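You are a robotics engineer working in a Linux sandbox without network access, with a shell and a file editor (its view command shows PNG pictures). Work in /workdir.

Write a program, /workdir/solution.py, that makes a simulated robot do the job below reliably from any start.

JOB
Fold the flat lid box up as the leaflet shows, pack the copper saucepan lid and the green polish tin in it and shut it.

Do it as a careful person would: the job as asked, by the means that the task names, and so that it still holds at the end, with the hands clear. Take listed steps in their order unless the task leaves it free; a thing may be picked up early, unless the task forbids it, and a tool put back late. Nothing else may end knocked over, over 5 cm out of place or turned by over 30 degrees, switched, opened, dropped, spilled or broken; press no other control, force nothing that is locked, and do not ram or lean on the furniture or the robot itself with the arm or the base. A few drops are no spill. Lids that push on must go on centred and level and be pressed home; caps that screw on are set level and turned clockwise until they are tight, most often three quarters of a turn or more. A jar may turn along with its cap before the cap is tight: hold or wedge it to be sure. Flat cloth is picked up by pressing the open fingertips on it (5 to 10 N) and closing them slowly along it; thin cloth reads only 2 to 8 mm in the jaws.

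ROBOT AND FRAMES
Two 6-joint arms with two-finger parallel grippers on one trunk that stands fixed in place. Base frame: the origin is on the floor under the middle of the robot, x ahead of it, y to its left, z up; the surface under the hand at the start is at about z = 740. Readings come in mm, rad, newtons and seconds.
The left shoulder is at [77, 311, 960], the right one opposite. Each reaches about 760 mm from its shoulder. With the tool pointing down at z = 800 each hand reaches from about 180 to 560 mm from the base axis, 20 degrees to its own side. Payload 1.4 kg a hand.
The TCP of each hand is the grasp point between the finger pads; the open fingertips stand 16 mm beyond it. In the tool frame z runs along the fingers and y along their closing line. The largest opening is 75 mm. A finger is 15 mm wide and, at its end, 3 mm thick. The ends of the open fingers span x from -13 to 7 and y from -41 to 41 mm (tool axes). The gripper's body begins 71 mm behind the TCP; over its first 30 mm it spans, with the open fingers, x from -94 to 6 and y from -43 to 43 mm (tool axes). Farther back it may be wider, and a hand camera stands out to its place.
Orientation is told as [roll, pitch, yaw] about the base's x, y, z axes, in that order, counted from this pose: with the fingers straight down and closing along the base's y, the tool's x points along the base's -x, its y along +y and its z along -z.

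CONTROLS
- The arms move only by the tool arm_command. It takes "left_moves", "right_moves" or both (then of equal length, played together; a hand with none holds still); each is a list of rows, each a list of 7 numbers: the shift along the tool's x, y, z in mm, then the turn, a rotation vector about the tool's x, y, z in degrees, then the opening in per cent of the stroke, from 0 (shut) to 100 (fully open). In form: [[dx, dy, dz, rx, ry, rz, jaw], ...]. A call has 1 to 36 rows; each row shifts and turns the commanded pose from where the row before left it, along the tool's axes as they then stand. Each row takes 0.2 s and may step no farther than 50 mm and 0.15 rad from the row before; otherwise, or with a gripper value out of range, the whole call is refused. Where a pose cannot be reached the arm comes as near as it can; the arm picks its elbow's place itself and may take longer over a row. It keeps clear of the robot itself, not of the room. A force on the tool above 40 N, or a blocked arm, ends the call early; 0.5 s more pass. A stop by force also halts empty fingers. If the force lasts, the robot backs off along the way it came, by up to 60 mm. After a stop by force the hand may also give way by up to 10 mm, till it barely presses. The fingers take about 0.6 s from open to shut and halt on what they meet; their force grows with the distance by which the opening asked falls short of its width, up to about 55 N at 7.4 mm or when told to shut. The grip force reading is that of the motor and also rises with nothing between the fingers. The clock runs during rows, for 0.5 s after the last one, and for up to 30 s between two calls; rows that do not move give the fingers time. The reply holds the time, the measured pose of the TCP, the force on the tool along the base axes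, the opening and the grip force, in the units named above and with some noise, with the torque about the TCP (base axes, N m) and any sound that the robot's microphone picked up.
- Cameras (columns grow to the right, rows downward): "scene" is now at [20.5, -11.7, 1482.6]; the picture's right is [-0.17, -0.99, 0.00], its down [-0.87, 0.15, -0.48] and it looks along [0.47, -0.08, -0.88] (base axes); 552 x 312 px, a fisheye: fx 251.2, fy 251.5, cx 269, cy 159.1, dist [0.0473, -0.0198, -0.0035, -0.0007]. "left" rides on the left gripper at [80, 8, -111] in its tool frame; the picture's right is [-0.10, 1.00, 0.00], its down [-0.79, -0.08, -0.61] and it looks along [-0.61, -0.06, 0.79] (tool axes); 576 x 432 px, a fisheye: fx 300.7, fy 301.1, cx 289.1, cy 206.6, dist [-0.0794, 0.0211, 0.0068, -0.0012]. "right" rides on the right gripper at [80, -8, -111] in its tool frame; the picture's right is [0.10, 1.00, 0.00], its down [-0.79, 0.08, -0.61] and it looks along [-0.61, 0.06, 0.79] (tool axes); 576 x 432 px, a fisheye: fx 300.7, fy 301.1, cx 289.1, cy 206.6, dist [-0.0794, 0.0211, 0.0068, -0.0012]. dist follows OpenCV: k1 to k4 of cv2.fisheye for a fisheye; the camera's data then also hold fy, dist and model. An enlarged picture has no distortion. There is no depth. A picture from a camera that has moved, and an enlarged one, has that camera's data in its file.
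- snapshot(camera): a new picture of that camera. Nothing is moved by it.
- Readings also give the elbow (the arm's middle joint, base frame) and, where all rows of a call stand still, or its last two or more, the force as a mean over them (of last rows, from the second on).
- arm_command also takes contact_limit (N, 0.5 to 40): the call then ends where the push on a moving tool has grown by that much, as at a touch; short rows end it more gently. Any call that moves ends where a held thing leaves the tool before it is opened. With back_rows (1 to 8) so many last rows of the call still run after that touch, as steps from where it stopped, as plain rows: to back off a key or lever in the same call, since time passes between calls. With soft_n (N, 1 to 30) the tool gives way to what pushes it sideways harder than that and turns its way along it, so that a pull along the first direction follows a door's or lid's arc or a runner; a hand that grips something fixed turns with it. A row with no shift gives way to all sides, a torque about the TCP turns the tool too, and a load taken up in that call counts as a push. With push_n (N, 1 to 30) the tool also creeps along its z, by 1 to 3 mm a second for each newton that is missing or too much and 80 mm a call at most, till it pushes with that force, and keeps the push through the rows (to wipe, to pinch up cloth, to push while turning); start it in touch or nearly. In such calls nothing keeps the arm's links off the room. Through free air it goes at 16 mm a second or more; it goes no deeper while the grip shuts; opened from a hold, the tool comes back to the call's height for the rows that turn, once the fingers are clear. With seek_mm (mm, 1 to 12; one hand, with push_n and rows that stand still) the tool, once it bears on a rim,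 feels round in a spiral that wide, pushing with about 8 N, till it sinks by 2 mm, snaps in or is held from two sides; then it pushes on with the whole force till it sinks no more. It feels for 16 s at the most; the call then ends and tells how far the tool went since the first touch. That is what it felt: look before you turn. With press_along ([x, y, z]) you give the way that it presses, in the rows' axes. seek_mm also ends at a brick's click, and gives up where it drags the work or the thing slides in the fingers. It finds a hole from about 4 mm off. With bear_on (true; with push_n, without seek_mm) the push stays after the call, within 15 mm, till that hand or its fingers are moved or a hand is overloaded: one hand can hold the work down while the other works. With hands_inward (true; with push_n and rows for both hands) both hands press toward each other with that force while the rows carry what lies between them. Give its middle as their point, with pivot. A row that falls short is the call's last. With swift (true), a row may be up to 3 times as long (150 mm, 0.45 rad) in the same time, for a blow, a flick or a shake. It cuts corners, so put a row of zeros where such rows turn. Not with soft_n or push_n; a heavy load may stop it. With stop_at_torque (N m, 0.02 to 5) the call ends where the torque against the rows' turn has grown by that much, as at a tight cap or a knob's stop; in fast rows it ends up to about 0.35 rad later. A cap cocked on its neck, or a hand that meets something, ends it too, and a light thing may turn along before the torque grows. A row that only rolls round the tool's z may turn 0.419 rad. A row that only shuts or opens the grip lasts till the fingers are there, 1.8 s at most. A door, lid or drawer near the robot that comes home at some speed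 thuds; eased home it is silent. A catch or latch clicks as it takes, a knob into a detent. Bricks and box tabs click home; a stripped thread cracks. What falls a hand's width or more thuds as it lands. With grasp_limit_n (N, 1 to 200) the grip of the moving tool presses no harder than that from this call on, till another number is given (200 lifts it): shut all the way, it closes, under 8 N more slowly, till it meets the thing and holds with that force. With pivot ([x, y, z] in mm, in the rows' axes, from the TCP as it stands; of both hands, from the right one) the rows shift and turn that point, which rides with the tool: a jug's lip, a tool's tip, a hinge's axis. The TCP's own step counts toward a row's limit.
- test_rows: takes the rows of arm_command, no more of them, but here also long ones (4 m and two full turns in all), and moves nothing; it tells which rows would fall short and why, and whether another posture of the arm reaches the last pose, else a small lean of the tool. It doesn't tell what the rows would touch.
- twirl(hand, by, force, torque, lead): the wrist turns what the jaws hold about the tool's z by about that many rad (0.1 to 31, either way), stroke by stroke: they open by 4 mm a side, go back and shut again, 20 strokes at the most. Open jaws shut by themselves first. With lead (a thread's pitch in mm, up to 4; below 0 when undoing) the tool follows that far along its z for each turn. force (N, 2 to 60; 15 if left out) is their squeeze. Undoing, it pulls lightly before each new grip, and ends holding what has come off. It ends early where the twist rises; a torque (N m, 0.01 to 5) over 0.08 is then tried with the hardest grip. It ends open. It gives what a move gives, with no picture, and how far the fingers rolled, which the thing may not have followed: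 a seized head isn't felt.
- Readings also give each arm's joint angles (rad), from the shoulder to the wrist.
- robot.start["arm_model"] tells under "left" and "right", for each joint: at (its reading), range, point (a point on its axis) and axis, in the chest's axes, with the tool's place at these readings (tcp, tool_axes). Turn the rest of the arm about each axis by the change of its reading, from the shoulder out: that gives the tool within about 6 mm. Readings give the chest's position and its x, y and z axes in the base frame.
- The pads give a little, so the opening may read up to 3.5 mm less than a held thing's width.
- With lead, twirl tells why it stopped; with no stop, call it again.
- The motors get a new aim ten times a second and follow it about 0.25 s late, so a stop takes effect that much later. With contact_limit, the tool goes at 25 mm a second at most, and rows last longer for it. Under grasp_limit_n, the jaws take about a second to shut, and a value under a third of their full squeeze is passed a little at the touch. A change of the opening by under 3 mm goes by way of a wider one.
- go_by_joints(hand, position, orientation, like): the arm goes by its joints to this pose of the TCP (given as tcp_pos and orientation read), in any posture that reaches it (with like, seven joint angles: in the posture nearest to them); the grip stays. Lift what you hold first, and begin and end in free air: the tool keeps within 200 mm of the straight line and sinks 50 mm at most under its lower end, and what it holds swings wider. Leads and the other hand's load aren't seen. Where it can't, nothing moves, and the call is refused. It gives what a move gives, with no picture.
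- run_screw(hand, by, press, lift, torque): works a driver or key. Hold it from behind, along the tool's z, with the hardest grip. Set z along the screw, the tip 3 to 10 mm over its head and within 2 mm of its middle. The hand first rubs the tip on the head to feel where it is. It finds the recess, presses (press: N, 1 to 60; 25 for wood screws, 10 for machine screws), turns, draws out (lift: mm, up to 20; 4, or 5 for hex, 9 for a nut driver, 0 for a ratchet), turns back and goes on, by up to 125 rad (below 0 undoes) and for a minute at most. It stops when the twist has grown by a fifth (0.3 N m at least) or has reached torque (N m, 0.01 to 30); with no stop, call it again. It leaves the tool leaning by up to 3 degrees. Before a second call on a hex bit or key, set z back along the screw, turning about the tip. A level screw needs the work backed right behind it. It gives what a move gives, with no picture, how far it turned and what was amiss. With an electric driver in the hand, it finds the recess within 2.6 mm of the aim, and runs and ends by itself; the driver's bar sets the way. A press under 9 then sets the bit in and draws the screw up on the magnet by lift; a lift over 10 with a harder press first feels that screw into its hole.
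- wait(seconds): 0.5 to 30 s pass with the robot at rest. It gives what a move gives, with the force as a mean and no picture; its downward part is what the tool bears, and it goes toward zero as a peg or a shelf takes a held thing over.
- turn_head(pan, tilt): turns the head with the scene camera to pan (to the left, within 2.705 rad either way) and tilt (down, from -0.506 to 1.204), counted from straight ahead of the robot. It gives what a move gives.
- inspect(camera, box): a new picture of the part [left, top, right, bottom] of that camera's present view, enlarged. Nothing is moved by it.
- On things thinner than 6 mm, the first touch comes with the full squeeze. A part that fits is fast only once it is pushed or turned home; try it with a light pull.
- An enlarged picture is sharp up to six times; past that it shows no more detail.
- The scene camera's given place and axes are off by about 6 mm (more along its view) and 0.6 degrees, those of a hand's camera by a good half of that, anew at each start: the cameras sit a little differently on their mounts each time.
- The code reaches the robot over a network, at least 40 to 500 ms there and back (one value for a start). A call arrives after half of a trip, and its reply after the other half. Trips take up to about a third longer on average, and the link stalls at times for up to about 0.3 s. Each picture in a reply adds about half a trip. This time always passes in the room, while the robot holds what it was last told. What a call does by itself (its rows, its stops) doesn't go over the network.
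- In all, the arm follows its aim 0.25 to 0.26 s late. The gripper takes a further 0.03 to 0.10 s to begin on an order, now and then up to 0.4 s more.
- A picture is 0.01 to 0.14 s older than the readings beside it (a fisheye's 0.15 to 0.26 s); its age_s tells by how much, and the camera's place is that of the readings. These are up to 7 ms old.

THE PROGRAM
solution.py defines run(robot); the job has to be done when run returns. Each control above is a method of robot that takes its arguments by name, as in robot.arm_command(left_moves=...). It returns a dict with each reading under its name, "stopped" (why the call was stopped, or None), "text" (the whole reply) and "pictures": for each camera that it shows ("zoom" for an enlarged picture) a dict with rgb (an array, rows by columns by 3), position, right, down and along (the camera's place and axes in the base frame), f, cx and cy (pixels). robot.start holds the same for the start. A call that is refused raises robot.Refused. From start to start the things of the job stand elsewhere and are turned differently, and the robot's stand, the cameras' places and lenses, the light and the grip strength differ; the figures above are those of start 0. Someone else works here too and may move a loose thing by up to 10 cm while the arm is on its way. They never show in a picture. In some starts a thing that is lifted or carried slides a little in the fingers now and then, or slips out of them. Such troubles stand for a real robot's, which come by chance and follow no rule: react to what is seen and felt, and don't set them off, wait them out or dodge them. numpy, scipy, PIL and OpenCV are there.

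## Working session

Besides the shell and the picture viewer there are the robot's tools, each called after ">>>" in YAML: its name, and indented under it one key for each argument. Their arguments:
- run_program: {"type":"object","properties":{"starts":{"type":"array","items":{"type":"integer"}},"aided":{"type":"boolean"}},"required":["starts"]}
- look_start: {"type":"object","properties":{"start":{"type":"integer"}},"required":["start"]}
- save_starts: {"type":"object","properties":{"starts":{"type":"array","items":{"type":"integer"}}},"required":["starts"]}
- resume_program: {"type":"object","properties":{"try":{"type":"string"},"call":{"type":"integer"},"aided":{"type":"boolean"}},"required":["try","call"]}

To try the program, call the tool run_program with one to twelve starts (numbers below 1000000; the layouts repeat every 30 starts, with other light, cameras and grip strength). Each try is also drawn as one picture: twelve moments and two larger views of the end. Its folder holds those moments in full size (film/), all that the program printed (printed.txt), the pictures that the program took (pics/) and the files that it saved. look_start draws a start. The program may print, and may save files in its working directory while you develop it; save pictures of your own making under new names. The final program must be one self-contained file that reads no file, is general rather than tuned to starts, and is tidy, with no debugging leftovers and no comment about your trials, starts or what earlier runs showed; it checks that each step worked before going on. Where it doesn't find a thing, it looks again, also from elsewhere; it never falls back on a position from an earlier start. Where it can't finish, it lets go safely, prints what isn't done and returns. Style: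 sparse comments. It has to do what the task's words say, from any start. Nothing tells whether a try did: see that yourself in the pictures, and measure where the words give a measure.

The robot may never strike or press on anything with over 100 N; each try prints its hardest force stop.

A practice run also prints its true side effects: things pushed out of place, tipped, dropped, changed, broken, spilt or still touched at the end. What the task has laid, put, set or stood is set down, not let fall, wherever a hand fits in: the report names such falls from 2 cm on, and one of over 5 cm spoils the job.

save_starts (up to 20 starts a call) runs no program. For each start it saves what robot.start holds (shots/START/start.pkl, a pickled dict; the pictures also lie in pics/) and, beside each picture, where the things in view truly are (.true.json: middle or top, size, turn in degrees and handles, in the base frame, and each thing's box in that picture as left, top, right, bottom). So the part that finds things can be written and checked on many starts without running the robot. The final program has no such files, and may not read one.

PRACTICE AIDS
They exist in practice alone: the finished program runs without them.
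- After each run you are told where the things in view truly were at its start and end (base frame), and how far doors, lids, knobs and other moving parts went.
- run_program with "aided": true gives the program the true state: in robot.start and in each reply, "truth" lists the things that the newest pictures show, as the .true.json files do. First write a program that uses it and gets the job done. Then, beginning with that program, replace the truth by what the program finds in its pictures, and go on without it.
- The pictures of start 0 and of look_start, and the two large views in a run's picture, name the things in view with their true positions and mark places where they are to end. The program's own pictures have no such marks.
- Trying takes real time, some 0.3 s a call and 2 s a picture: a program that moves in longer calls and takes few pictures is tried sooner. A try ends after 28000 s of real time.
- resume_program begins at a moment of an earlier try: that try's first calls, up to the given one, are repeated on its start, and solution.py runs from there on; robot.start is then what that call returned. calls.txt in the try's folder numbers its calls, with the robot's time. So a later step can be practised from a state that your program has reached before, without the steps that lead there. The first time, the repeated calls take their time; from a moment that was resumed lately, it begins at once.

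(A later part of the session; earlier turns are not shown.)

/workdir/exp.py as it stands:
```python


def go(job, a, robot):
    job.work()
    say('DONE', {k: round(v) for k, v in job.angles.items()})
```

```bash
cd /workdir && wc -l src/*.py exp.py && cat mk.sh && cat src/ops.py
```

```text
   27 src/aid.py
  104 src/dev.py
  158 src/eye.py
  113 src/fit.py
  341 src/job.py
  160 src/kin.py
  134 src/mot.py
  395 src/ops.py
   92 src/room.py
  115 src/vis.py
  135 src/ways.py
    5 exp.py
 1779 total
# usage: sh mk.sh [runs/X/state_Y.pkl ...]   (the state whose joint angles match is restored)
cat src/kin.py src/dev.py src/mot.py src/vis.py src/eye.py src/ways.py src/ops.py src/room.py src/fit.py src/job.py src/aid.py exp.py > solution.py
[ -n "$1" ] && python3 -c "
import zlib,base64,sys
print('STATE =',[base64.b64encode(zlib.compress(open(f,'rb').read())).decode() for f in sys.argv[1:]])" "$@" >> solution.py
python3 -m py_compile solution.py


class Hands:
    """Plays way points that are given in the frame of the box."""

    def __init__(self, job):
        self.job, self.arms = job, job.arms
        self.droop = dict.fromkeys(HANDS, 0.0)

    def point(self, hand, point):
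        return in_room(self.job.place, hand, point[0] + self.droop[hand] * Z, *point[1:])

    def note_droop(self, hands):
        for h in hands:
            self.droop[h] += 0.7 * (np.clip(self.arms.aim(h)[0][2] - self.arms.tip(h)[0][2], -4, 12) - self.droop[h])

    def reach(self, **points):
        self.arms.travel(**{h: self.point(h, p) for h, p in points.items()})
        self.note_droop(points)

    def hover(self, hand, point):
        self.go(settle=1, **{hand: [point]})
        self.note_droop([hand])

    def look(self, **aims):
        self.job.look_again(aims, 40 if aims else 15)

    def go(self, **ways):
        self.arms.play(**{k: [self.point(k, p) for p in way] if k in HANDS else way for k, way in ways.items()})

    def trim(self, hand, point, times=1, settle=0):
        """Make up for what the soft arm has given way."""
        for _ in range(times):
            miss = in_room(self.job.place, hand, *point[:3])[0] - self.arms.tip(hand)[0]
            self.arms.play(speed=50, settle=settle, **{hand: [self.arms.shifted(hand, np.clip(miss, (-10, -10, -4), 10))]})

    def press(self, hand, newtons):
        return self.arms.press(hand, newtons)

    def grips(self, hand, least, most):
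        opening = self.arms.now[hand + '_opening']
        if not least <= opening <= most:
            raise Missed(f'the {hand} hand holds {opening} mm')
        return opening

    def clicked(self):
        return self.arms.clicked

    def move_to(self, place):
        self.job.place = place


class Rehearsal:
    """Stands in for Hands and only notes where they would go."""

    def __init__(self, operation):
        self.script = [{}]
        operation(self)
        del self.script[0]

    def reach(self, **points):
        self.script.append({**self.script[-1], **points})

    def look(self, **aims):
        pass

    def go(self, **ways):
        ways = {h: ways[h] for h in HANDS if h in ways}
        for i in range(max(map(len, ways.values()))):
            self.reach(**{h: way[min(i, len(way) - 1)] for h, way in ways.items()})

    def trim(self, hand, point, times=1, settle=0):
        self.reach(**{hand: point})

    hover = trim

    def press(self, hand, newtons):
        return 0

    def grips(self, hand, least, most):
        return (least + most) / 2

    def clicked(self):
        return True

    def move_to(self, place):
        pass


def pin(m, hand, u, v, axes, newtons=15):
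    m.go(**{hand: [pin_point(u, v, axes, w) for w in (90, 17, 8, 3, 0)] + [pin_point(u, v, axes, 0, newtons * k) for k in (0.25, 0.5, 0.75)]})
    m.press(hand, newtons)


def unpin(m, hand, u, v, axes):
    m.go(**{hand: [pin_point(u, v, axes, w) for w in (3, 100)]})


def prise(m, s, hand, axes):
    """Pinch a flat side's edge against a fingertip that presses the base down, and roll it up off the table."""
    point = functools.partial(pinch_point, (157 * s, -45 * SIGN[hand]), s * X, axes)
    m.reach(**{hand: point(-3, lift=80)})
    m.look()
    m.hover(hand, point(-3, lift=12))
    for roll in (14, 18):
        m.go(**{hand: [point(-3, lift=w) for w in (5, 5, 1)] + [point(-3, press=n) for n in (5, 10, 15)]})
        sunk = m.press(hand, 19)
        m.go(settle=3, grasp_limit_n=13, **{hand: [point(-3, 70, -sunk, 15, 48)]})
        width = m.grips(hand, 45, 75)
        m.go(settle=8, **{hand: [point(r, width, -sunk, 15, 48) for r in np.linspace(0, roll, 8)]})
        m.go(**{hand: [point(roll, width, -sunk, 12), point(0, lift=2), point(-3, lift=5)]})
    m.go(grasp_limit_n=200, **{hand: [point(-3, lift=80)]})


def fold_side(m, s, hand, flat, roll, lean, yaw):
    g, other = SIGN[hand], OTHER[hand]
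    point = functools.partial(stroke_point, s, -42 * g, tool(yaw * g, 25 if yaw > 0 else 12, -90 * g), roll)
    holder = -10 * s, 22 * g, tool(-90 * g, 42, 90 * g)
    if flat:
        prise(m, s, hand, tool(yaw * g, lean, -90 * g))
    m.reach(**{hand: point(0, radius=64, lift=80)})
    m.look()
    m.reach(**{other: pin_point(*holder, 90)})
    pin(m, other, *holder, 17)
    m.hover(hand, point(0, radius=64, lift=12))
    m.go(**{hand: [point(0, radius=64, lift=w) for w in (5, 1)] + [point(0), point(0, push=6)]})
    m.go(**{hand: [point(a, push=6.5, bend=a / 10) for a in (4, 8, 14, 20, 28, 35)]
            + [point(50, 60, 54, push=3, bend=3.5), point(70, 40, 50, bend=4), point(90, 22, 46, bend=4.5)]})
    m.go(**{hand: [point(a, 22, 43, 1.5, bend=a / 22) for a in (105, 120, 135)]})
    m.trim(hand, point(140, 22, 42, 1.5), 2, 8)
    m.go(**{hand: [point(90, 22, 48), point(65, 22, 62), point(65, 22, 62, 45)]})
    unpin(m, other, *holder)


def fold_ears(m, t, sides):
    hand = 'left' if t > 0 else 'right'
    holder = 0, -50 * t, tool(90 * t, 30, -90 * t)
    m.reach(**{hand: ear_point(sides[0], t, -28, 50, 70)})
    m.look()
    m.reach(**{OTHER[hand]: pin_point(*holder, 90)})
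    pin(m, OTHER[hand], *holder)
    for s in sides:
        point = functools.partial(ear_point, s, t)
        m.go(speed=120, **{hand: [point(-28, 50, 70), point(-28, 50)] + [point(a, bend=a / 70) for a in (0, 25, 50, 75, 100, 115, 125)]})
        m.trim(hand, point(135), 2, 7)
        m.go(**{hand: [point(100), point(60), point(60, lift=70)]})
    unpin(m, OTHER[hand], *holder)


def take_side(m, hand, s, angle=74):
    grip = functools.partial(side_grip, hand, s, angle=angle)
    m.reach(**{hand: grip(50, 70)})
    m.look()
    m.go(settle=2, **{hand: [grip(50), grip(50), grip(0)]})
    m.grips(hand, 1, 5)
    return grip


def leave_side(m, hand, s, angle=74):
    m.go(**{hand: [side_grip(hand, s, *how, angle=angle) for how in ((0,), (50,), (50,), (50, 70))]})


def raise_front(m, curl):
    """Lift the blank by a side, slide a finger under its front end and wipe the front wall up."""
    grip, under = take_side(m, 'left', -1), 104 if curl < 20 else 47
    m.reach(right=wall_point(0, 132, 50, 60))
    m.go(speed=100, left=[grip(0, 42)], right=[wall_point(0, 132, 50, 20)])
    m.hover('right', wall_point(0, 132, 50, 9))
    m.grips('left', 1, 5)
    m.go(speed=60, right=[wall_point(0, 130, 50, 5), wall_point(0, under, 50, 5, 1)])
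    m.go(speed=40, left=[grip(0, 3), grip(0, 0, 6), grip(0, 0, 12)])
    m.go(speed=80, right=[wall_point(a, min(r, under), lean, 0, 0, b) for a, r, lean, b in ((10, 102, 50, 0.5), (20, 100, 50, 1), (30, 92, 50, 1.5), (40, 70, 48, 2.5), (48, 50, 44, 3.5))])
    m.go(speed=80, right=[wall_point(a, 47, lean, 0, 0, b) for a, lean, b in ((60, 38, 4), (75, 30, 4.5), (90, 25, 5))])
    m.trim('right', wall_point(90, 47, 25), 2, 5)
    m.go(right=[wall_point(65, 55, 25), wall_point(45, 70, 35), wall_point(50, 135, 35)])
    leave_side(m, 'left', -1)


def curl_wall(m, grip):
    """Push the straight wall upright and its inner part on over the ears; the second finger comes down behind it."""
    def point(v, w, lean):
        axes = tool(0, lean, -90)
        return vec(20, v, w) - 26 * axes[:, 1], axes, 52
    m.reach(right=point(-205, 130, 30))
    m.hover('right', point(-195, 65, 30))
    m.go(speed=80, right=[point(-150, 68, 30), point(-120, 85, 30), roll_point(0, 25, 52, 30, 2)])
    m.go(speed=80, left=[grip(0, 0, 12, angle=90)])
    m.go(speed=60, right=[roll_point(44, 20, 52, 39, 3.5)])
    m.trim('right', roll_point(44, 20, 52, 39))
    m.go(speed=60, right=[roll_point(a, lean, 52, 34, 4) for a, lean in ((62, 18), (76, 16))])
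    m.go(speed=50, right=[roll_point(a, lean, 52, 34, 4) for a, lean in ((90, 14), (105, 8))])
    m.go(speed=50, grasp_limit_n=18, right=[roll_point(a, 0, opening, 37, 4.5) for a, opening in ((120, 48), (132, 43))])


def catch_wall(m, grip, front):
    """Push a wall that is curled already upright from behind, and come down on its inner part."""
    m.reach(right=drawn_back(wall_point(front - 15, 60, 50), 80))
    m.hover('right', wall_point(front - 15, 60, 50))
    m.go(speed=80, right=[wall_point(front - 10, 44, 50), wall_point(max(front, 50), 42, 50, bend=1)])
    m.go(speed=80, left=[grip(0, 0, 12, angle=90)])
    m.go(speed=60, right=[wall_point(a, 42, 50, bend=a / 20) for a in (65, 78, 90)])
    m.go(speed=60, grasp_limit_n=18, right=[wall_pinch(*how) for how in ((60, 44, 50, 5), (52, 43, 42, 5), (46, 42, 34, 4), (42, 41, 20, 2), (42, 34, 0, -1))])


def roll_front(m, front, curl):
    """Bring the inner wall over the ears and pinch it against the front wall, rocking the hand if its tabs jam on the base."""
    grip = take_side(m, 'left', -1)
    m.go(left=[grip(0, 0, 6), grip(0, 0, 12)])
    if curl < 50:
        curl_wall(m, grip)
    else:
        catch_wall(m, grip, front)
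    m.go(speed=70, settle=2, right=[wall_pinch(opening, w, 0, push) for opening, w, push in ((38, 30, -2), (34, 24, -1), (30, 19, 0), (26, 15, 0), (21, 13, 0))])
    m.grips('right', 14, 29)
    for roll in (0, 8, -6, 8, -8):
        m.go(speed=30, settle=4, grasp_limit_n=200, right=[(vec(20, -81, 15), tool(0, roll, 90), 0, -3 * Z)])
        if m.grips('right', 6, 29) < 12:
            break
    m.go(right=[(vec(20, -83, 16), tool(0), 0, -5 * Z)])
    leave_side(m, 'left', -1, 90)
    seat_tabs(m, 20, 17)


def seat_tabs(m, u, w):
    """Pinch the double wall, so that its tabs stand over their slots, and roll the hand to drag them in."""
    m.go(grasp_limit_n=32, settle=4, right=[(vec(u, -83, w), tool(0), 0)])
    m.grips('right', 7, 12)
    m.go(speed=30, settle=6, right=[(vec(u, -83, w), tool(0), 0, -8 * Z)]
         + [(vec(u, -83 - 0.3 * r, w - r / 6), tool(0, r, 90), 0, -15 * Z) for r in range(0, 28, 3)])
    m.go(grasp_limit_n=200, right=[(vec(u, -86, 20), tool(0, 20, 90), 45), (vec(u, -75, 28), tool(0), 75), (vec(u, -75, 100), tool(0), 75)])


def lock_front(m, again):
    """Press on the wall's top till the tabs click, then on its inner edge to send them right home."""
    def point(w, press=0, lean=10):
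        return vec(0, -81, w), tool(90, lean, -90), 0, -press * Z
    if again:
        m.reach(right=wall_grip(50, 70))
        m.look()
        m.go(right=[wall_grip(50, -2)])
        seat_tabs(m, 0, 22)
    m.reach(right=point(100))
    m.look()
    m.hover('right', point(70))
    m.go(speed=30, settle=4, right=[point(61), point(58, 2), point(58, 6), point(57, 12), point(57, 17), point(57, 21)])
    if m.clicked():
        m.go(speed=30, settle=4, right=[point(57, 21, lean) for lean in (6, 2, -2, -6)])
        m.go(right=[point(57, 8, -6), point(60, 0, -6)])
    m.go(right=[point(64), point(100)])


def take_wall(m, press=12):
    m.reach(right=wall_grip(50, 70))
    m.look()
    m.go(settle=2, right=[wall_grip(50), wall_grip(50), wall_grip()])
    m.grips('right', 6, 12)
    if press:
        m.go(right=[wall_grip(press=press / 2), wall_grip(press=press)])
    return wall_grip


def leave_wall(m):
    m.go(right=[wall_grip(), wall_grip(50), wall_grip(50), wall_grip(50, 70)])


def crease_back_ears(m, angles):
    """Bend the back ears so far that they stay out of the back wall's way."""
    take_wall(m)
    for s, angle in angles.items():
        point, first = functools.partial(ear_point, s, 1), min(angle - 28, 45)
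        m.reach(left=point(first, lift=70))
        m.go(speed=120, left=[point(first)] + [point(a, bend=a / 70) for a in (25, 50, 75, 100, 120, 140, 155) if a > first + 10])
        m.trim('left', point(165), 2, 7)
        m.go(left=[point(135), point(100), point(70), point(70, lift=70)])
    leave_wall(m)


def raise_lid(m, back, lid):
    """Take the flap, tipping the box if it lies low, and crease the back wall and then the lid."""
    low = on_lid(back, lid, 185)[2] < 75
    take_wall(m, 0)
    if low:
        tilt = 17 - 0.72 * back - 0.55 * lid
        m.reach(left=flap_grip(20, 0, 12, 75, 75))
        m.go(settle=3, right=[wall_grip(0, 4), wall_grip(0, 4, tilt=tilt)])
        back, lid = 17, 7
    else:
        m.reach(left=flap_grip(back, lid, 0, 75, 60))
    m.go(speed=100, left=[flap_grip(back, lid, 0, 75)])
    m.go(right=[wall_grip(0, 4 * low), wall_grip(), wall_grip(press=12)])
    m.go(settle=2, left=[flap_grip(back, lid, 0)])
    m.grips('left', 1, 5)
    m.go(settle=15, left=[flap_grip(*how) for how in ((36, 20, 0), (46, 28, 0), (56, 34, -5), (66, 38, -14))])
    m.go(settle=15, left=[flap_grip(*how) for how in ((52, 52, -16), (38, 68, -18), (23, 90, -22))])
    m.go(left=[flap_grip(*how) for how in ((24, 70, -12), (24, 58, -5), (24, 48, 0))])
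    m.go(left=[flap_grip(24, 48, 0, 75), flap_grip(24, 48, 0, 75, 40), flap_grip(18, 30, 0, 75, 60)])
    leave_wall(m)


def fold_wing(m, s, back, lid, angle):
    point = functools.partial(wing_grip, back, lid, s)
    take_wall(m)
    m.reach(left=behind(point(angle, 75, 100)))
    m.go(left=[point(angle, 75, 100), point(angle, 75)])
    m.go(settle=2, left=[point(angle)])
    m.grips('left', 1, 5)
    m.go(settle=18, left=[point(a) for a in range(20, 161, 20) if a > angle])
    m.go(left=[point(a) for a in (140, 120, 100, 88)] + [point(88, 20), point(88, 20), point(88, 20, 100), behind(point(88, 20, 110))])
    leave_wall(m)


def fold_flap(m, back, lid, angle):
    point = functools.partial(flap_grip, slant=37, u=10)
    start, end = vec(back, lid, angle), vec(0, 35, 137)
    take_wall(m)
    m.reach(left=behind(point(back, lid, 0, 75, 80)))
    m.go(left=[point(back, lid, 0, 75, 80), point(*start, 75, 50), point(*start, 75)])
    m.go(settle=2, left=[point(*start)])
    m.grips('left', 1, 5)
    m.go(settle=15, left=[point(*(start + (end - start) * k)) for k in (0.2, 0.4, 0.6, 0.8, 1)])
    m.go(left=[point(4, 42, 105), point(7, 50, 77), point(7, 50, 77, 30), point(7, 50, 77, 30, 55), point(10, 60, 20, 30, 90)])
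    leave_wall(m)


def close_lid(m, back, lid):
    """Push the lid over until its wings are between the sides and hold it ajar."""
    m.reach(left=lid_push(back, lid, 12, 0, 0, 130, 110), right=front_stop(30, 60))
    m.look()
    m.go(right=[front_stop(30)], left=[lid_push(back, lid, 12, 0, 0, 50, 15)])
    m.go(speed=90, right=[front_stop(2)], left=[lid_push(back, lid, 12, 0, 0, 30), lid_push(back, lid, 12, 0)])
    m.go(speed=70, left=[lid_push(max(back, 30), 50, 12, 10, 2), lid_push(max(back, 55), 52, 12, 25, 3.5)], right=[front_stop(push=n) for n in (1.5, 3)])
    m.go(speed=50, left=[lid_push(78, 53, 16, 42, 4.5), lid_push(88, 56, 28, 55, 5)], right=[front_stop(push=4)])
    m.go(speed=50, left=[lid_push(88, 60, 45, 70, 4), lid_push(88, 64, 52, 75, 3)], right=[front_stop(push=2)], settle=5)
    m.go(right=[front_stop(40), front_stop(70, 70), flap_hold(23, 35, 29, above=40)])
    m.look(back=85, lid=69)
    m.go(speed=80, right=[flap_hold(23, 35, 29)])
    m.go(speed=120, left=[lid_push(90, 62, 25, 75, 0, 7, 14), back_stop(12, 45)])
    tuck_flap(m)


def close_ajar_lid(m, gape):
    m.reach(left=back_stop(20, 80), right=flap_hold(gape, 35, 29, above=40) if gape > 12 else flap_hold(gape, 35, 8, above=40))
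    m.look()
    if gape > 12:
        m.go(speed=80, right=[flap_hold(gape, 35, 29), flap_hold(23, 35, 29)], left=[back_stop(12, 45)])
        tuck_flap(m)
    else:
        m.go(speed=120, left=[back_stop(12, 45), back_stop(12), back_stop(6)])
        press_lid_home(m)


def tuck_flap(m):
    """With one finger on the lid, push the flap in behind the front wall with the other."""
    m.go(speed=120, left=[back_stop(12), back_stop(4)])
    m.go(speed=50, right=[flap_hold(23, 58, 29), flap_hold(23, 70, 29, push=2)], left=[back_stop(4), back_stop(4, push=1)])
    m.go(speed=50, right=[flap_hold(23, 80, 29, push=4)], left=[back_stop(4, push=3)], settle=2)
    m.go(speed=40, right=[flap_hold(17, 80, 29, push=4)])
    m.go(speed=40, right=[flap_hold(12, 80, 25, push=4)])
    m.go(speed=40, right=[flap_hold(12, 70, 21), flap_hold(11, 50, 18)], left=[back_stop(4)])
    press_lid_home(m)


def press_lid_home(m):
    m.go(speed=40, right=[flap_hold(8, 35, 8), flap_hold(2, 30, -5)], left=[back_stop(6)])
    m.go(speed=40, right=[flap_hold(0, 30, -8, press=7)], settle=15)
    m.go(speed=60, right=[flap_hold(0, 30, -8, 10), flap_hold(0, 30, -8, 80)], left=[back_stop(10), back_stop(20, 80)])


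def shift_by_side(m, hand, s, place):
    grip = take_side(m, hand, s, 88)
    m.go(**{hand: [grip(0, 2)]})
    m.move_to(place)
    m.go(speed=80, settle=1, **{hand: [grip(0, 2)]})
    leave_side(m, hand, s, 88)


def shift_by_wall(m, place):
    take_wall(m, 0)
    m.go(right=[wall_grip(0, 3)])
    m.move_to(place)
    m.go(speed=80, settle=1, right=[wall_grip(0, 3)])
    leave_wall(m)


def pack(m, item, over):
    """Bring a held item in over the walls, at first as high as `over`, and set it down on the base."""
    def point(lift, opening=0, out=0):
        return vec(item.seat[0], item.seat[1] - SIGN[item.hand] * out, item.grip + 3 + lift), tool(item.yaw), opening
    m.reach(**{item.hand: point(over, out=item.approach)})
    m.go(speed=150, **{item.hand: [point(over, out=item.approach / 2), point(68)]})
    m.grips(item.hand, item.width - 8, item.width + 5)
    m.trim(item.hand, point(68))
    m.go(speed=80, settle=1, **{item.hand: [point(w) for w in (14, 8, 4, 1, 0)]})
    m.go(settle=1, **{item.hand: [point(0, item.width + 14)]})
    m.go(speed=120, **{item.hand: [point(85, item.width + 14), point(over, item.width + 14, item.approach / 2)]})
```

```bash
cd /workdir && cat src/job.py
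```

```text
class Unfinished(Exception):
    """The job cannot be taken any further."""


Step = collections.namedtuple('Step', 'name tries action aims')
SIDES = {1: '+', -1: '-'}


def both(panel, angle):
    return {panel + tag: angle for tag in SIDES.values()}


WALL = {'front': 90, 'top': 90, 'inner': 90, **both('side', 90), **both('front ear', 90)}


class Job:
    def __init__(self, robot):
        self.robot = robot
        self.arms = Arms(robot)
        self.eyes = Eyes(robot, self.arms)
        self.angles = dict.fromkeys(PANELS, 0.0)
        self.place = self.room = self.load = None
        self.pressed = False
        self.tries = collections.Counter()

    def park(self):
        self.arms.travel(**{h: (vec(250, -530 * SIGN[h], 950), tool(-30 * SIGN[h]), 100) for h in HANDS})
        self.arms.catch_up()

    def back_off(self):
        """Put back a held item, let go of the box and draw both hands back along their fingers."""
        if self.load:
            item, tip, axes = self.load
            with contextlib.suppress(Missed):
                Hands(self).grips(item.hand, item.width - 12, item.width + 8)
                here, turned = self.arms.tip(item.hand)
                top = max(here[2], tip[2] + self.clearance(item))
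                self.arms.play(speed=100, **{item.hand: [(vec(*here[:2], top), turned, 0)]})
                self.arms.travel(**{item.hand: (vec(*tip[:2], top), axes, 0)})
                self.set_down(item, tip, axes)
            self.load = None
        for away, up in ((0, 0), (45, 0), (15, 50)):
            ways = {}
            for h in HANDS:
                tip, axes = self.arms.tip(h)
                if abs(tip[1]) < 480 or tip[2] < TABLE + 150:
                    ways[h] = [(tip - away * axes[:, 2] + up * Z, axes, min(100, self.arms.now[h + '_opening'] / 0.75 + 55 * (away == 0)))]
            if ways:
                with contextlib.suppress(Stopped):
                    self.arms.play(speed=80, settle=2, grasp_limit_n=200, **ways)

    def clear_away(self):
        for _ in range(3):
            self.back_off()
            with contextlib.suppress(Stopped):
                return self.park()
        raise Unfinished('the hands cannot get clear')

    def survey(self):
        """Find the flat blank, and with it how the head camera truly sits."""
        self.park()
        for pan, tilt in ((0.1, 1.1), (-0.25, 1.1), (0.45, 1.1), (0.1, 0.9)):
            self.robot.turn_head(pan=pan, tilt=tilt)
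            score, place = find_box(self.eyes.look('scene'), vec(420, 0, 0), {}, np.arange(-180, 180, 3))
            x, support = fit_flat(self.eyes.zoom(flat_outline(*place)[0]), place, vec(5, 5, 8, 0.5, 0.5, 0.5, 50, 50, 20), (20, 12, 6, 3, 3))
            say('blank', round(score, 2), place + x[6:], support, x[:6])
            if score > 0.5 and support > 100:
                self.eyes.mount['scene'], self.place = x[:6], place + x[6:]
                self.room = Room(self.eyes.correct('scene', self.eyes.picture))
                return
        raise Unfinished('the flat box is nowhere to be seen')

    def calibrate(self, hand):
        s, views = SIGN[hand], []
        middle = vec(np.clip(self.place[0], 350, 420), np.clip(self.place[1], -40, 20) + (90 if hand == 'left' else 0), TABLE)
        for x, y, z, yaw, lean, toward in ((-20, -70, 90, -45, 10, -130), (0, -40, 100, 0, 40, -90), (30, 0, 100, 35, 25, -140),
                                           (0, -50, 100, 90, 25, -150), (-30, -70, 90, 80, 5, -90), (-20, -30, 110, 10, 5, -130)):
            point = middle + vec(x, s * y, z), tool(s * yaw, lean, s * toward), 100
            self.arms.travel(**{hand: point})
            views.append(self.eyes.sight_blank(hand, self.place))
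        self.park()
        self.look_again({}, 3)
        views = [v for v in views if v]
        if len(views) < 3:
            raise Missed(f'the {hand} camera does not make out the blank')
        self.eyes.calibrate(hand, views)
        say(hand, len(views), np.degrees(self.arms.error[hand][:6]), self.arms.error[hand][6:], self.eyes.mount[hand])

    def observe(self, aims, thorough=True):
        """Fit the box's place and angles anew; where it is not as expected, search the table and doubt every crease."""
        place, angles, fits = self.place, self.angles, []
        loose = {name: a for name, a in angles.items() if abs(a) > 3 and not (name in WALL and self.wall_stands())} | aims
        if 'lid' in loose:
            loose = {'back': angles['back'], 'flap': angles['flap']} | loose
        for attempt in range(4):
            if attempt:
                place = find_box(self.eyes.look('scene'), self.place, angles | (aims if attempt % 2 else {}), np.arange(-60, 61, 3))[1]
            if attempt == 2:
                loose = {name: a for name, a in angles.items() if name != 'base'} | aims
            view = Sighting(self.eyes.zoom(np.vstack([corners(place, angles), corners(place, angles | aims)]), 14), self.room)
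            x = view.fit(np.r_[place, list(angles.values())], loose, thorough or attempt)
            fits.append((view.misfit(x) + 600 * (np.linalg.norm(x[:2] - place[:2]) > 30), x))
            if fits[-1][0] < 500:
                break
        misfit, x = min(fits, key=lambda fit: fit[0])
        say('  seen', compare(self, x), [round(f[0]) for f in fits])
        if misfit > 3000:
            raise Missed('the box cannot be made out')
        self.place, self.angles = x[:3], dict(zip(PANELS, x[3:]))
        if self.wall_stands():
            self.angles |= WALL

    def look_again(self, aims, allowed):
        before = self.place
        self.observe(aims, bool(aims))
        if np.linalg.norm((self.place - before) * vec(1, 1, 2.5)) > allowed:
            raise Missed('the box has moved')

    def find(self, item):
        for lookout in (None, (330, 330), (400, 520), (330, 100), (520, 300)):
            if lookout:
                self.arms.travel(**{item.hand: (vec(lookout[0], -SIGN[item.hand] * lookout[1], 1010), tool(0, 15, 180), 100)})
            for camera in ('scene', item.hand):
                found = spot(self.eyes.look(camera), item, self.room.grey)
                if found is not None:
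                    return found
        raise Missed(f'the {item.name} is nowhere to be seen')

    def in_box_frame(self, xy, place):
        return (xy - place[:2]) @ turn(Z, place[2])[:2, :2]

    def pick(self, item, xy):
        """Grip an item from as upright as the reach allows; tells the way point of the grip."""
        hand, arms = item.hand, self.arms
        for _ in range(4):
            tip = vec(*xy, TABLE + item.grip)
            bearing = math.degrees(math.atan2(*(tip - arm_base(hand))[1::-1]))
            leans = [tool(bearing, lean, bearing + 180) for lean in (0, 10, 20, 30, 38, 44, 49)]
            axes = next((R for R in leans if min(leeway(hand, tip - d * R[:, 2], R) for d in (0, 70)) > 10), leans[-1])
            arms.travel(**{hand: (tip - 70 * axes[:, 2], axes, 100)})
            seen = spot(self.eyes.look(hand), item, self.room.grey)
            say(item.name, xy, seen, self.robot.truth.get(('green ' if item is TIN else 'copper ') + item.name, {}).get('centre'))
            if seen is None:
                raise Missed(f'the {item.name} is not under the hand')
            moved, xy = np.linalg.norm(seen - xy), seen
            if moved < 20:
                break
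        tip = vec(*xy, TABLE + item.grip) + (3 * axes[:, 0] + 8 * axes[:, 2]) * vec(1, 1, 0)
        arms.play(speed=120, **{hand: [(tip - 22 * axes[:, 2], axes, 100)]})
        tip += np.clip(arms.aim(hand)[0] - arms.tip(hand)[0], -6, 6)
        arms.play(speed=50, settle=3, **{hand: [(tip, axes, 100), (tip, axes, 100), (tip, axes, 0)]})
        Hands(self).grips(hand, item.width - 8, item.width + 5)
        self.load = item, tip, axes
        return tip, axes

    def set_down(self, item, tip, axes):
        free = (item.width + 20) / 0.75
        self.arms.play(speed=100, **{item.hand: [(tip + lift * Z, axes, 0) for lift in (10, 4, 0)]})
        self.load = None
        self.arms.play(speed=100, **{item.hand: [(tip, axes, free), (tip, axes, free), (tip - 70 * axes[:, 2], axes, free)]})

    def set_aside(self, item, xy, goal):
        tip, axes = self.pick(item, xy)
        self.arms.play(speed=100, **{item.hand: [(tip + 10 * Z, axes, 0)]})
        self.set_down(item, vec(*goal, tip[2]), axes)

    def make_room(self, places):
        """Move the items out of the way of the box and the hands."""
        for item in (PAN_LID, TIN):
            def in_the_way(xy, margin=0):
                return any((abs(self.in_box_frame(xy, p) - vec(0, 52)) < vec(170, 312) + item.radius + margin).all() for p in places)
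            xy = self.find(item)
            goal = vec(np.clip(xy[0], self.room.edge + 90, 500), xy[1])
            while in_the_way(goal, 60) and -480 < goal[1] < 600:
                goal[1] -= 10 * SIGN[item.hand]
            if in_the_way(xy) and np.linalg.norm(goal - xy) > 25:
                self.set_aside(item, xy, goal)
                self.park()

    def handles(self):
        """The ways in which the box can be moved as it now is."""
        if self.wall_stands():
            return [shift_by_wall] * int(self.opening() < 110)
        return [functools.partial(shift_by_side, hand=h, s=s) for s, tag in SIDES.items() for h in HANDS if self.angles['side' + tag] > 55]

    def plan(self, script):
        """Where the box should stand for these way points, and the move that takes it there."""
        outline = corners(vec(0, 0, 0), self.angles)
        score, _, place = self.room.best(self.place[None], np.zeros(1), script, outline)
        move = None
        for handle in self.handles():
            steps = Rehearsal(functools.partial(handle, place=None)).script
            if self.room.reachable(self.place[None], steps)[0] < 0 or min(self.room.ease(self.place, step) for step in steps) < -3:
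                continue
            costs = 6 + np.linalg.norm((PLACES - self.place) * vec(0.02, 0.02, 0.08), axis=1)
            found = self.room.best(PLACES, costs, script + steps, outline, score)
            if found:
                score, _, place = found
                move = functools.partial(handle, place=place)
        say('plan', self.place, '->', place, round(score), move and [v for k, v in move.keywords.items() if k != 'place'])
        return score, place, move

    def stage(self, operation):
        script = Rehearsal(operation).script
        for _ in range(3):
            _, place, move = self.plan(script)
            if self.angles['lid'] < 25:
                self.make_room(np.linspace(self.place, place, 4)[1:])
            if move is None:
                return
            move(Hands(self))
            self.park()
            self.observe({})

    def carry_out(self, operation, **how):
        operation = functools.partial(operation, **how)
        self.stage(operation)
        operation(Hands(self))

    def under(self, panel, degrees):
        return {s: self.angles[panel + tag] for s, tag in SIDES.items() if self.angles[panel + tag] < degrees}

    def wall_stands(self):
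        return self.angles['front'] > 78

    def opening(self):
        """How far the lid has come round from lying flat behind the box; at 180 degrees it is shut."""
        return self.angles['back'] + self.angles['lid']

    def fold_a_side(self, sides):
        """Choose the side, the hand and its posture: the more upright for prising and the more rolled for the stroke, the better."""
        choices = [dict(s=s, hand=h, flat=angle < 15, roll=roll, lean=lean, yaw=yaw)
                   for roll, lean, yaw in ((12, 4, 90), (12, 0, -90), (12, 24, 90), (3, 24, 90)) for s, angle in sides.items() for h in HANDS[::-1]]
        scores = []
        for how in choices:
            scores.append(self.plan(Rehearsal(functools.partial(fold_side, **how)).script)[0])
            if scores[-1] > 6:
                break
        say(choices[np.argmax(scores)])
        self.carry_out(fold_side, **choices[np.argmax(scores)])

    def build_front(self):
        front, curl = self.angles['front'], self.angles['top'] + self.angles['inner']
        self.pressed = self.arms.clicked = False
        if front < 18:
            self.carry_out(raise_front, curl=curl)
        else:
            self.carry_out(roll_front, front=front, curl=curl)

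    def lock_tabs(self):
        self.carry_out(lock_front, again=self.pressed)
        self.pressed = True

    def packed(self, item):
        xy = spot(self.eyes.zoom(corners(self.place, self.angles), 14), item, self.room.grey)
        return xy is not None and (abs(self.in_box_frame(xy, self.place) - vec(0, 2)) < vec(102, 82) - item.radius).all()

    def clearance(self, item):
        return max(72, corners(self.place, self.angles)[:, 2].max() - TABLE + 18) if item is PAN_LID else 72

    def put_in(self, item):
        over = self.clearance(item)
        operation = functools.partial(pack, item=item, over=over)
        self.stage(operation)
        xy = self.find(item)
        if np.linalg.norm(xy - arm_base(item.hand)[:2]) > 455:
            self.set_aside(item, xy, vec(440, 440 if item is PAN_LID else -330))
            xy = self.find(item)
        tip, axes = self.pick(item, xy)
        self.arms.play(speed=150, **{item.hand: [(tip + (over + 3) * Z, axes, 0)]})
        Hands(self).grips(item.hand, item.width - 8, item.width + 5)
        operation(Hands(self))
        self.load = None

    def tray_step(self):
        def do(operation, **how):
            return functools.partial(self.carry_out, operation, **how)
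        if not self.wall_stands():
            if sides := self.under('side', 48 if self.tries['front ears in'] else 62):
                return Step('sides up', 12, functools.partial(self.fold_a_side, sides), both('side', 77))
            for t, ear in ((-1, 'front ear'), (1, 'back ear')):
                if (sides := self.under(ear, 62)) and self.angles['front'] < 15:
                    return Step(ear + 's in', 5, do(fold_ears, t=t, sides=list(sides)), both(ear, 76))
            return Step('front wall up and rolled over', 12, self.build_front, WALL)
        if not (self.pressed and self.arms.clicked):
            return Step('tabs into their slots', 8, self.lock_tabs, WALL)
        if (ears := self.under('back ear', 85 if self.tries['back ears square'] < 3 else 80)) and self.opening() < 25:
            return Step('back ears square', 6, do(crease_back_ears, angles=ears), both('back ear', 90))

    def lid_step(self):
        def do(operation, **how):
            return functools.partial(self.carry_out, operation, back=a['back'], lid=a['lid'], **how)
        a, tries, shut = self.angles, self.tries, {'back': 88, 'lid': 92, 'flap': 88}
        if self.opening() > 174:
            return None
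        if self.opening() > 140:
            return Step('lid shut', 6, functools.partial(self.carry_out, close_ajar_lid, gape=180 - self.opening()), shut)
        if self.opening() < (45 if a['wing+'] > 30 else 59 if tries['back wall and lid up'] < 2 else 52) and a['flap'] < 30:
            return Step('back wall and lid up', 6, do(raise_lid), {'back': 16, 'lid': 45})
        for s, name in ((1, 'far wing in'), (-1, 'near wing in')):
            if (angle := a['wing' + SIDES[s]]) < (83 if tries[name] < 3 and a['flap'] < 30 else 76):
                return Step(name, 6, do(fold_wing, s=s, angle=angle), {'wing' + SIDES[s]: 89})
        if a['flap'] < (72 if tries['flap in'] < 3 and not tries[f'{PAN_LID.name} packed'] else 66):
            return Step('flap in', 6, do(fold_flap, angle=a['flap']), {'back': 7, 'lid': 47, 'flap': 78})
        for item in (PAN_LID, TIN):
            if not tries['lid shut'] and not self.packed(item):
                return Step(f'{item.name} packed', 6, functools.partial(self.put_in, item), {})
        return Step('lid shut', 6, do(close_lid), shut)

    def next_step(self):
        """The first step that the last look at the box does not show done, or None."""
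        if self.room is None:
            return Step('blank found', 3, self.survey, {})
        for hand in HANDS:
            if not self.arms.error[hand].any():
                return Step(f'{hand} hand calibrated', 4, functools.partial(self.calibrate, hand), {})
        return self.tray_step() or self.lid_step()

    def attempt(self, step):
        try:
            step.action()
            self.park()
        except Missed as why:
            say('MISSED', step.name, why)
            self.clear_away()
        for _ in range(3 * (self.room is not None)):
            with contextlib.suppress(Missed):
                return self.observe(step.aims)
        if self.room is not None:
            raise Unfinished(f'the box cannot be made out after "{step.name}"')

    def work(self):
        while step := self.next_step():
            if self.tries[step.name] >= step.tries:
                raise Unfinished(f'"{step.name}" did not succeed')
            say('>>', step.name, self.tries[step.name])
            self.tries[step.name] += 1
            self.attempt(step)
            mark(self, '_'.join(step.name.split()[:3]) + str(self.tries[step.name] - 1))
```

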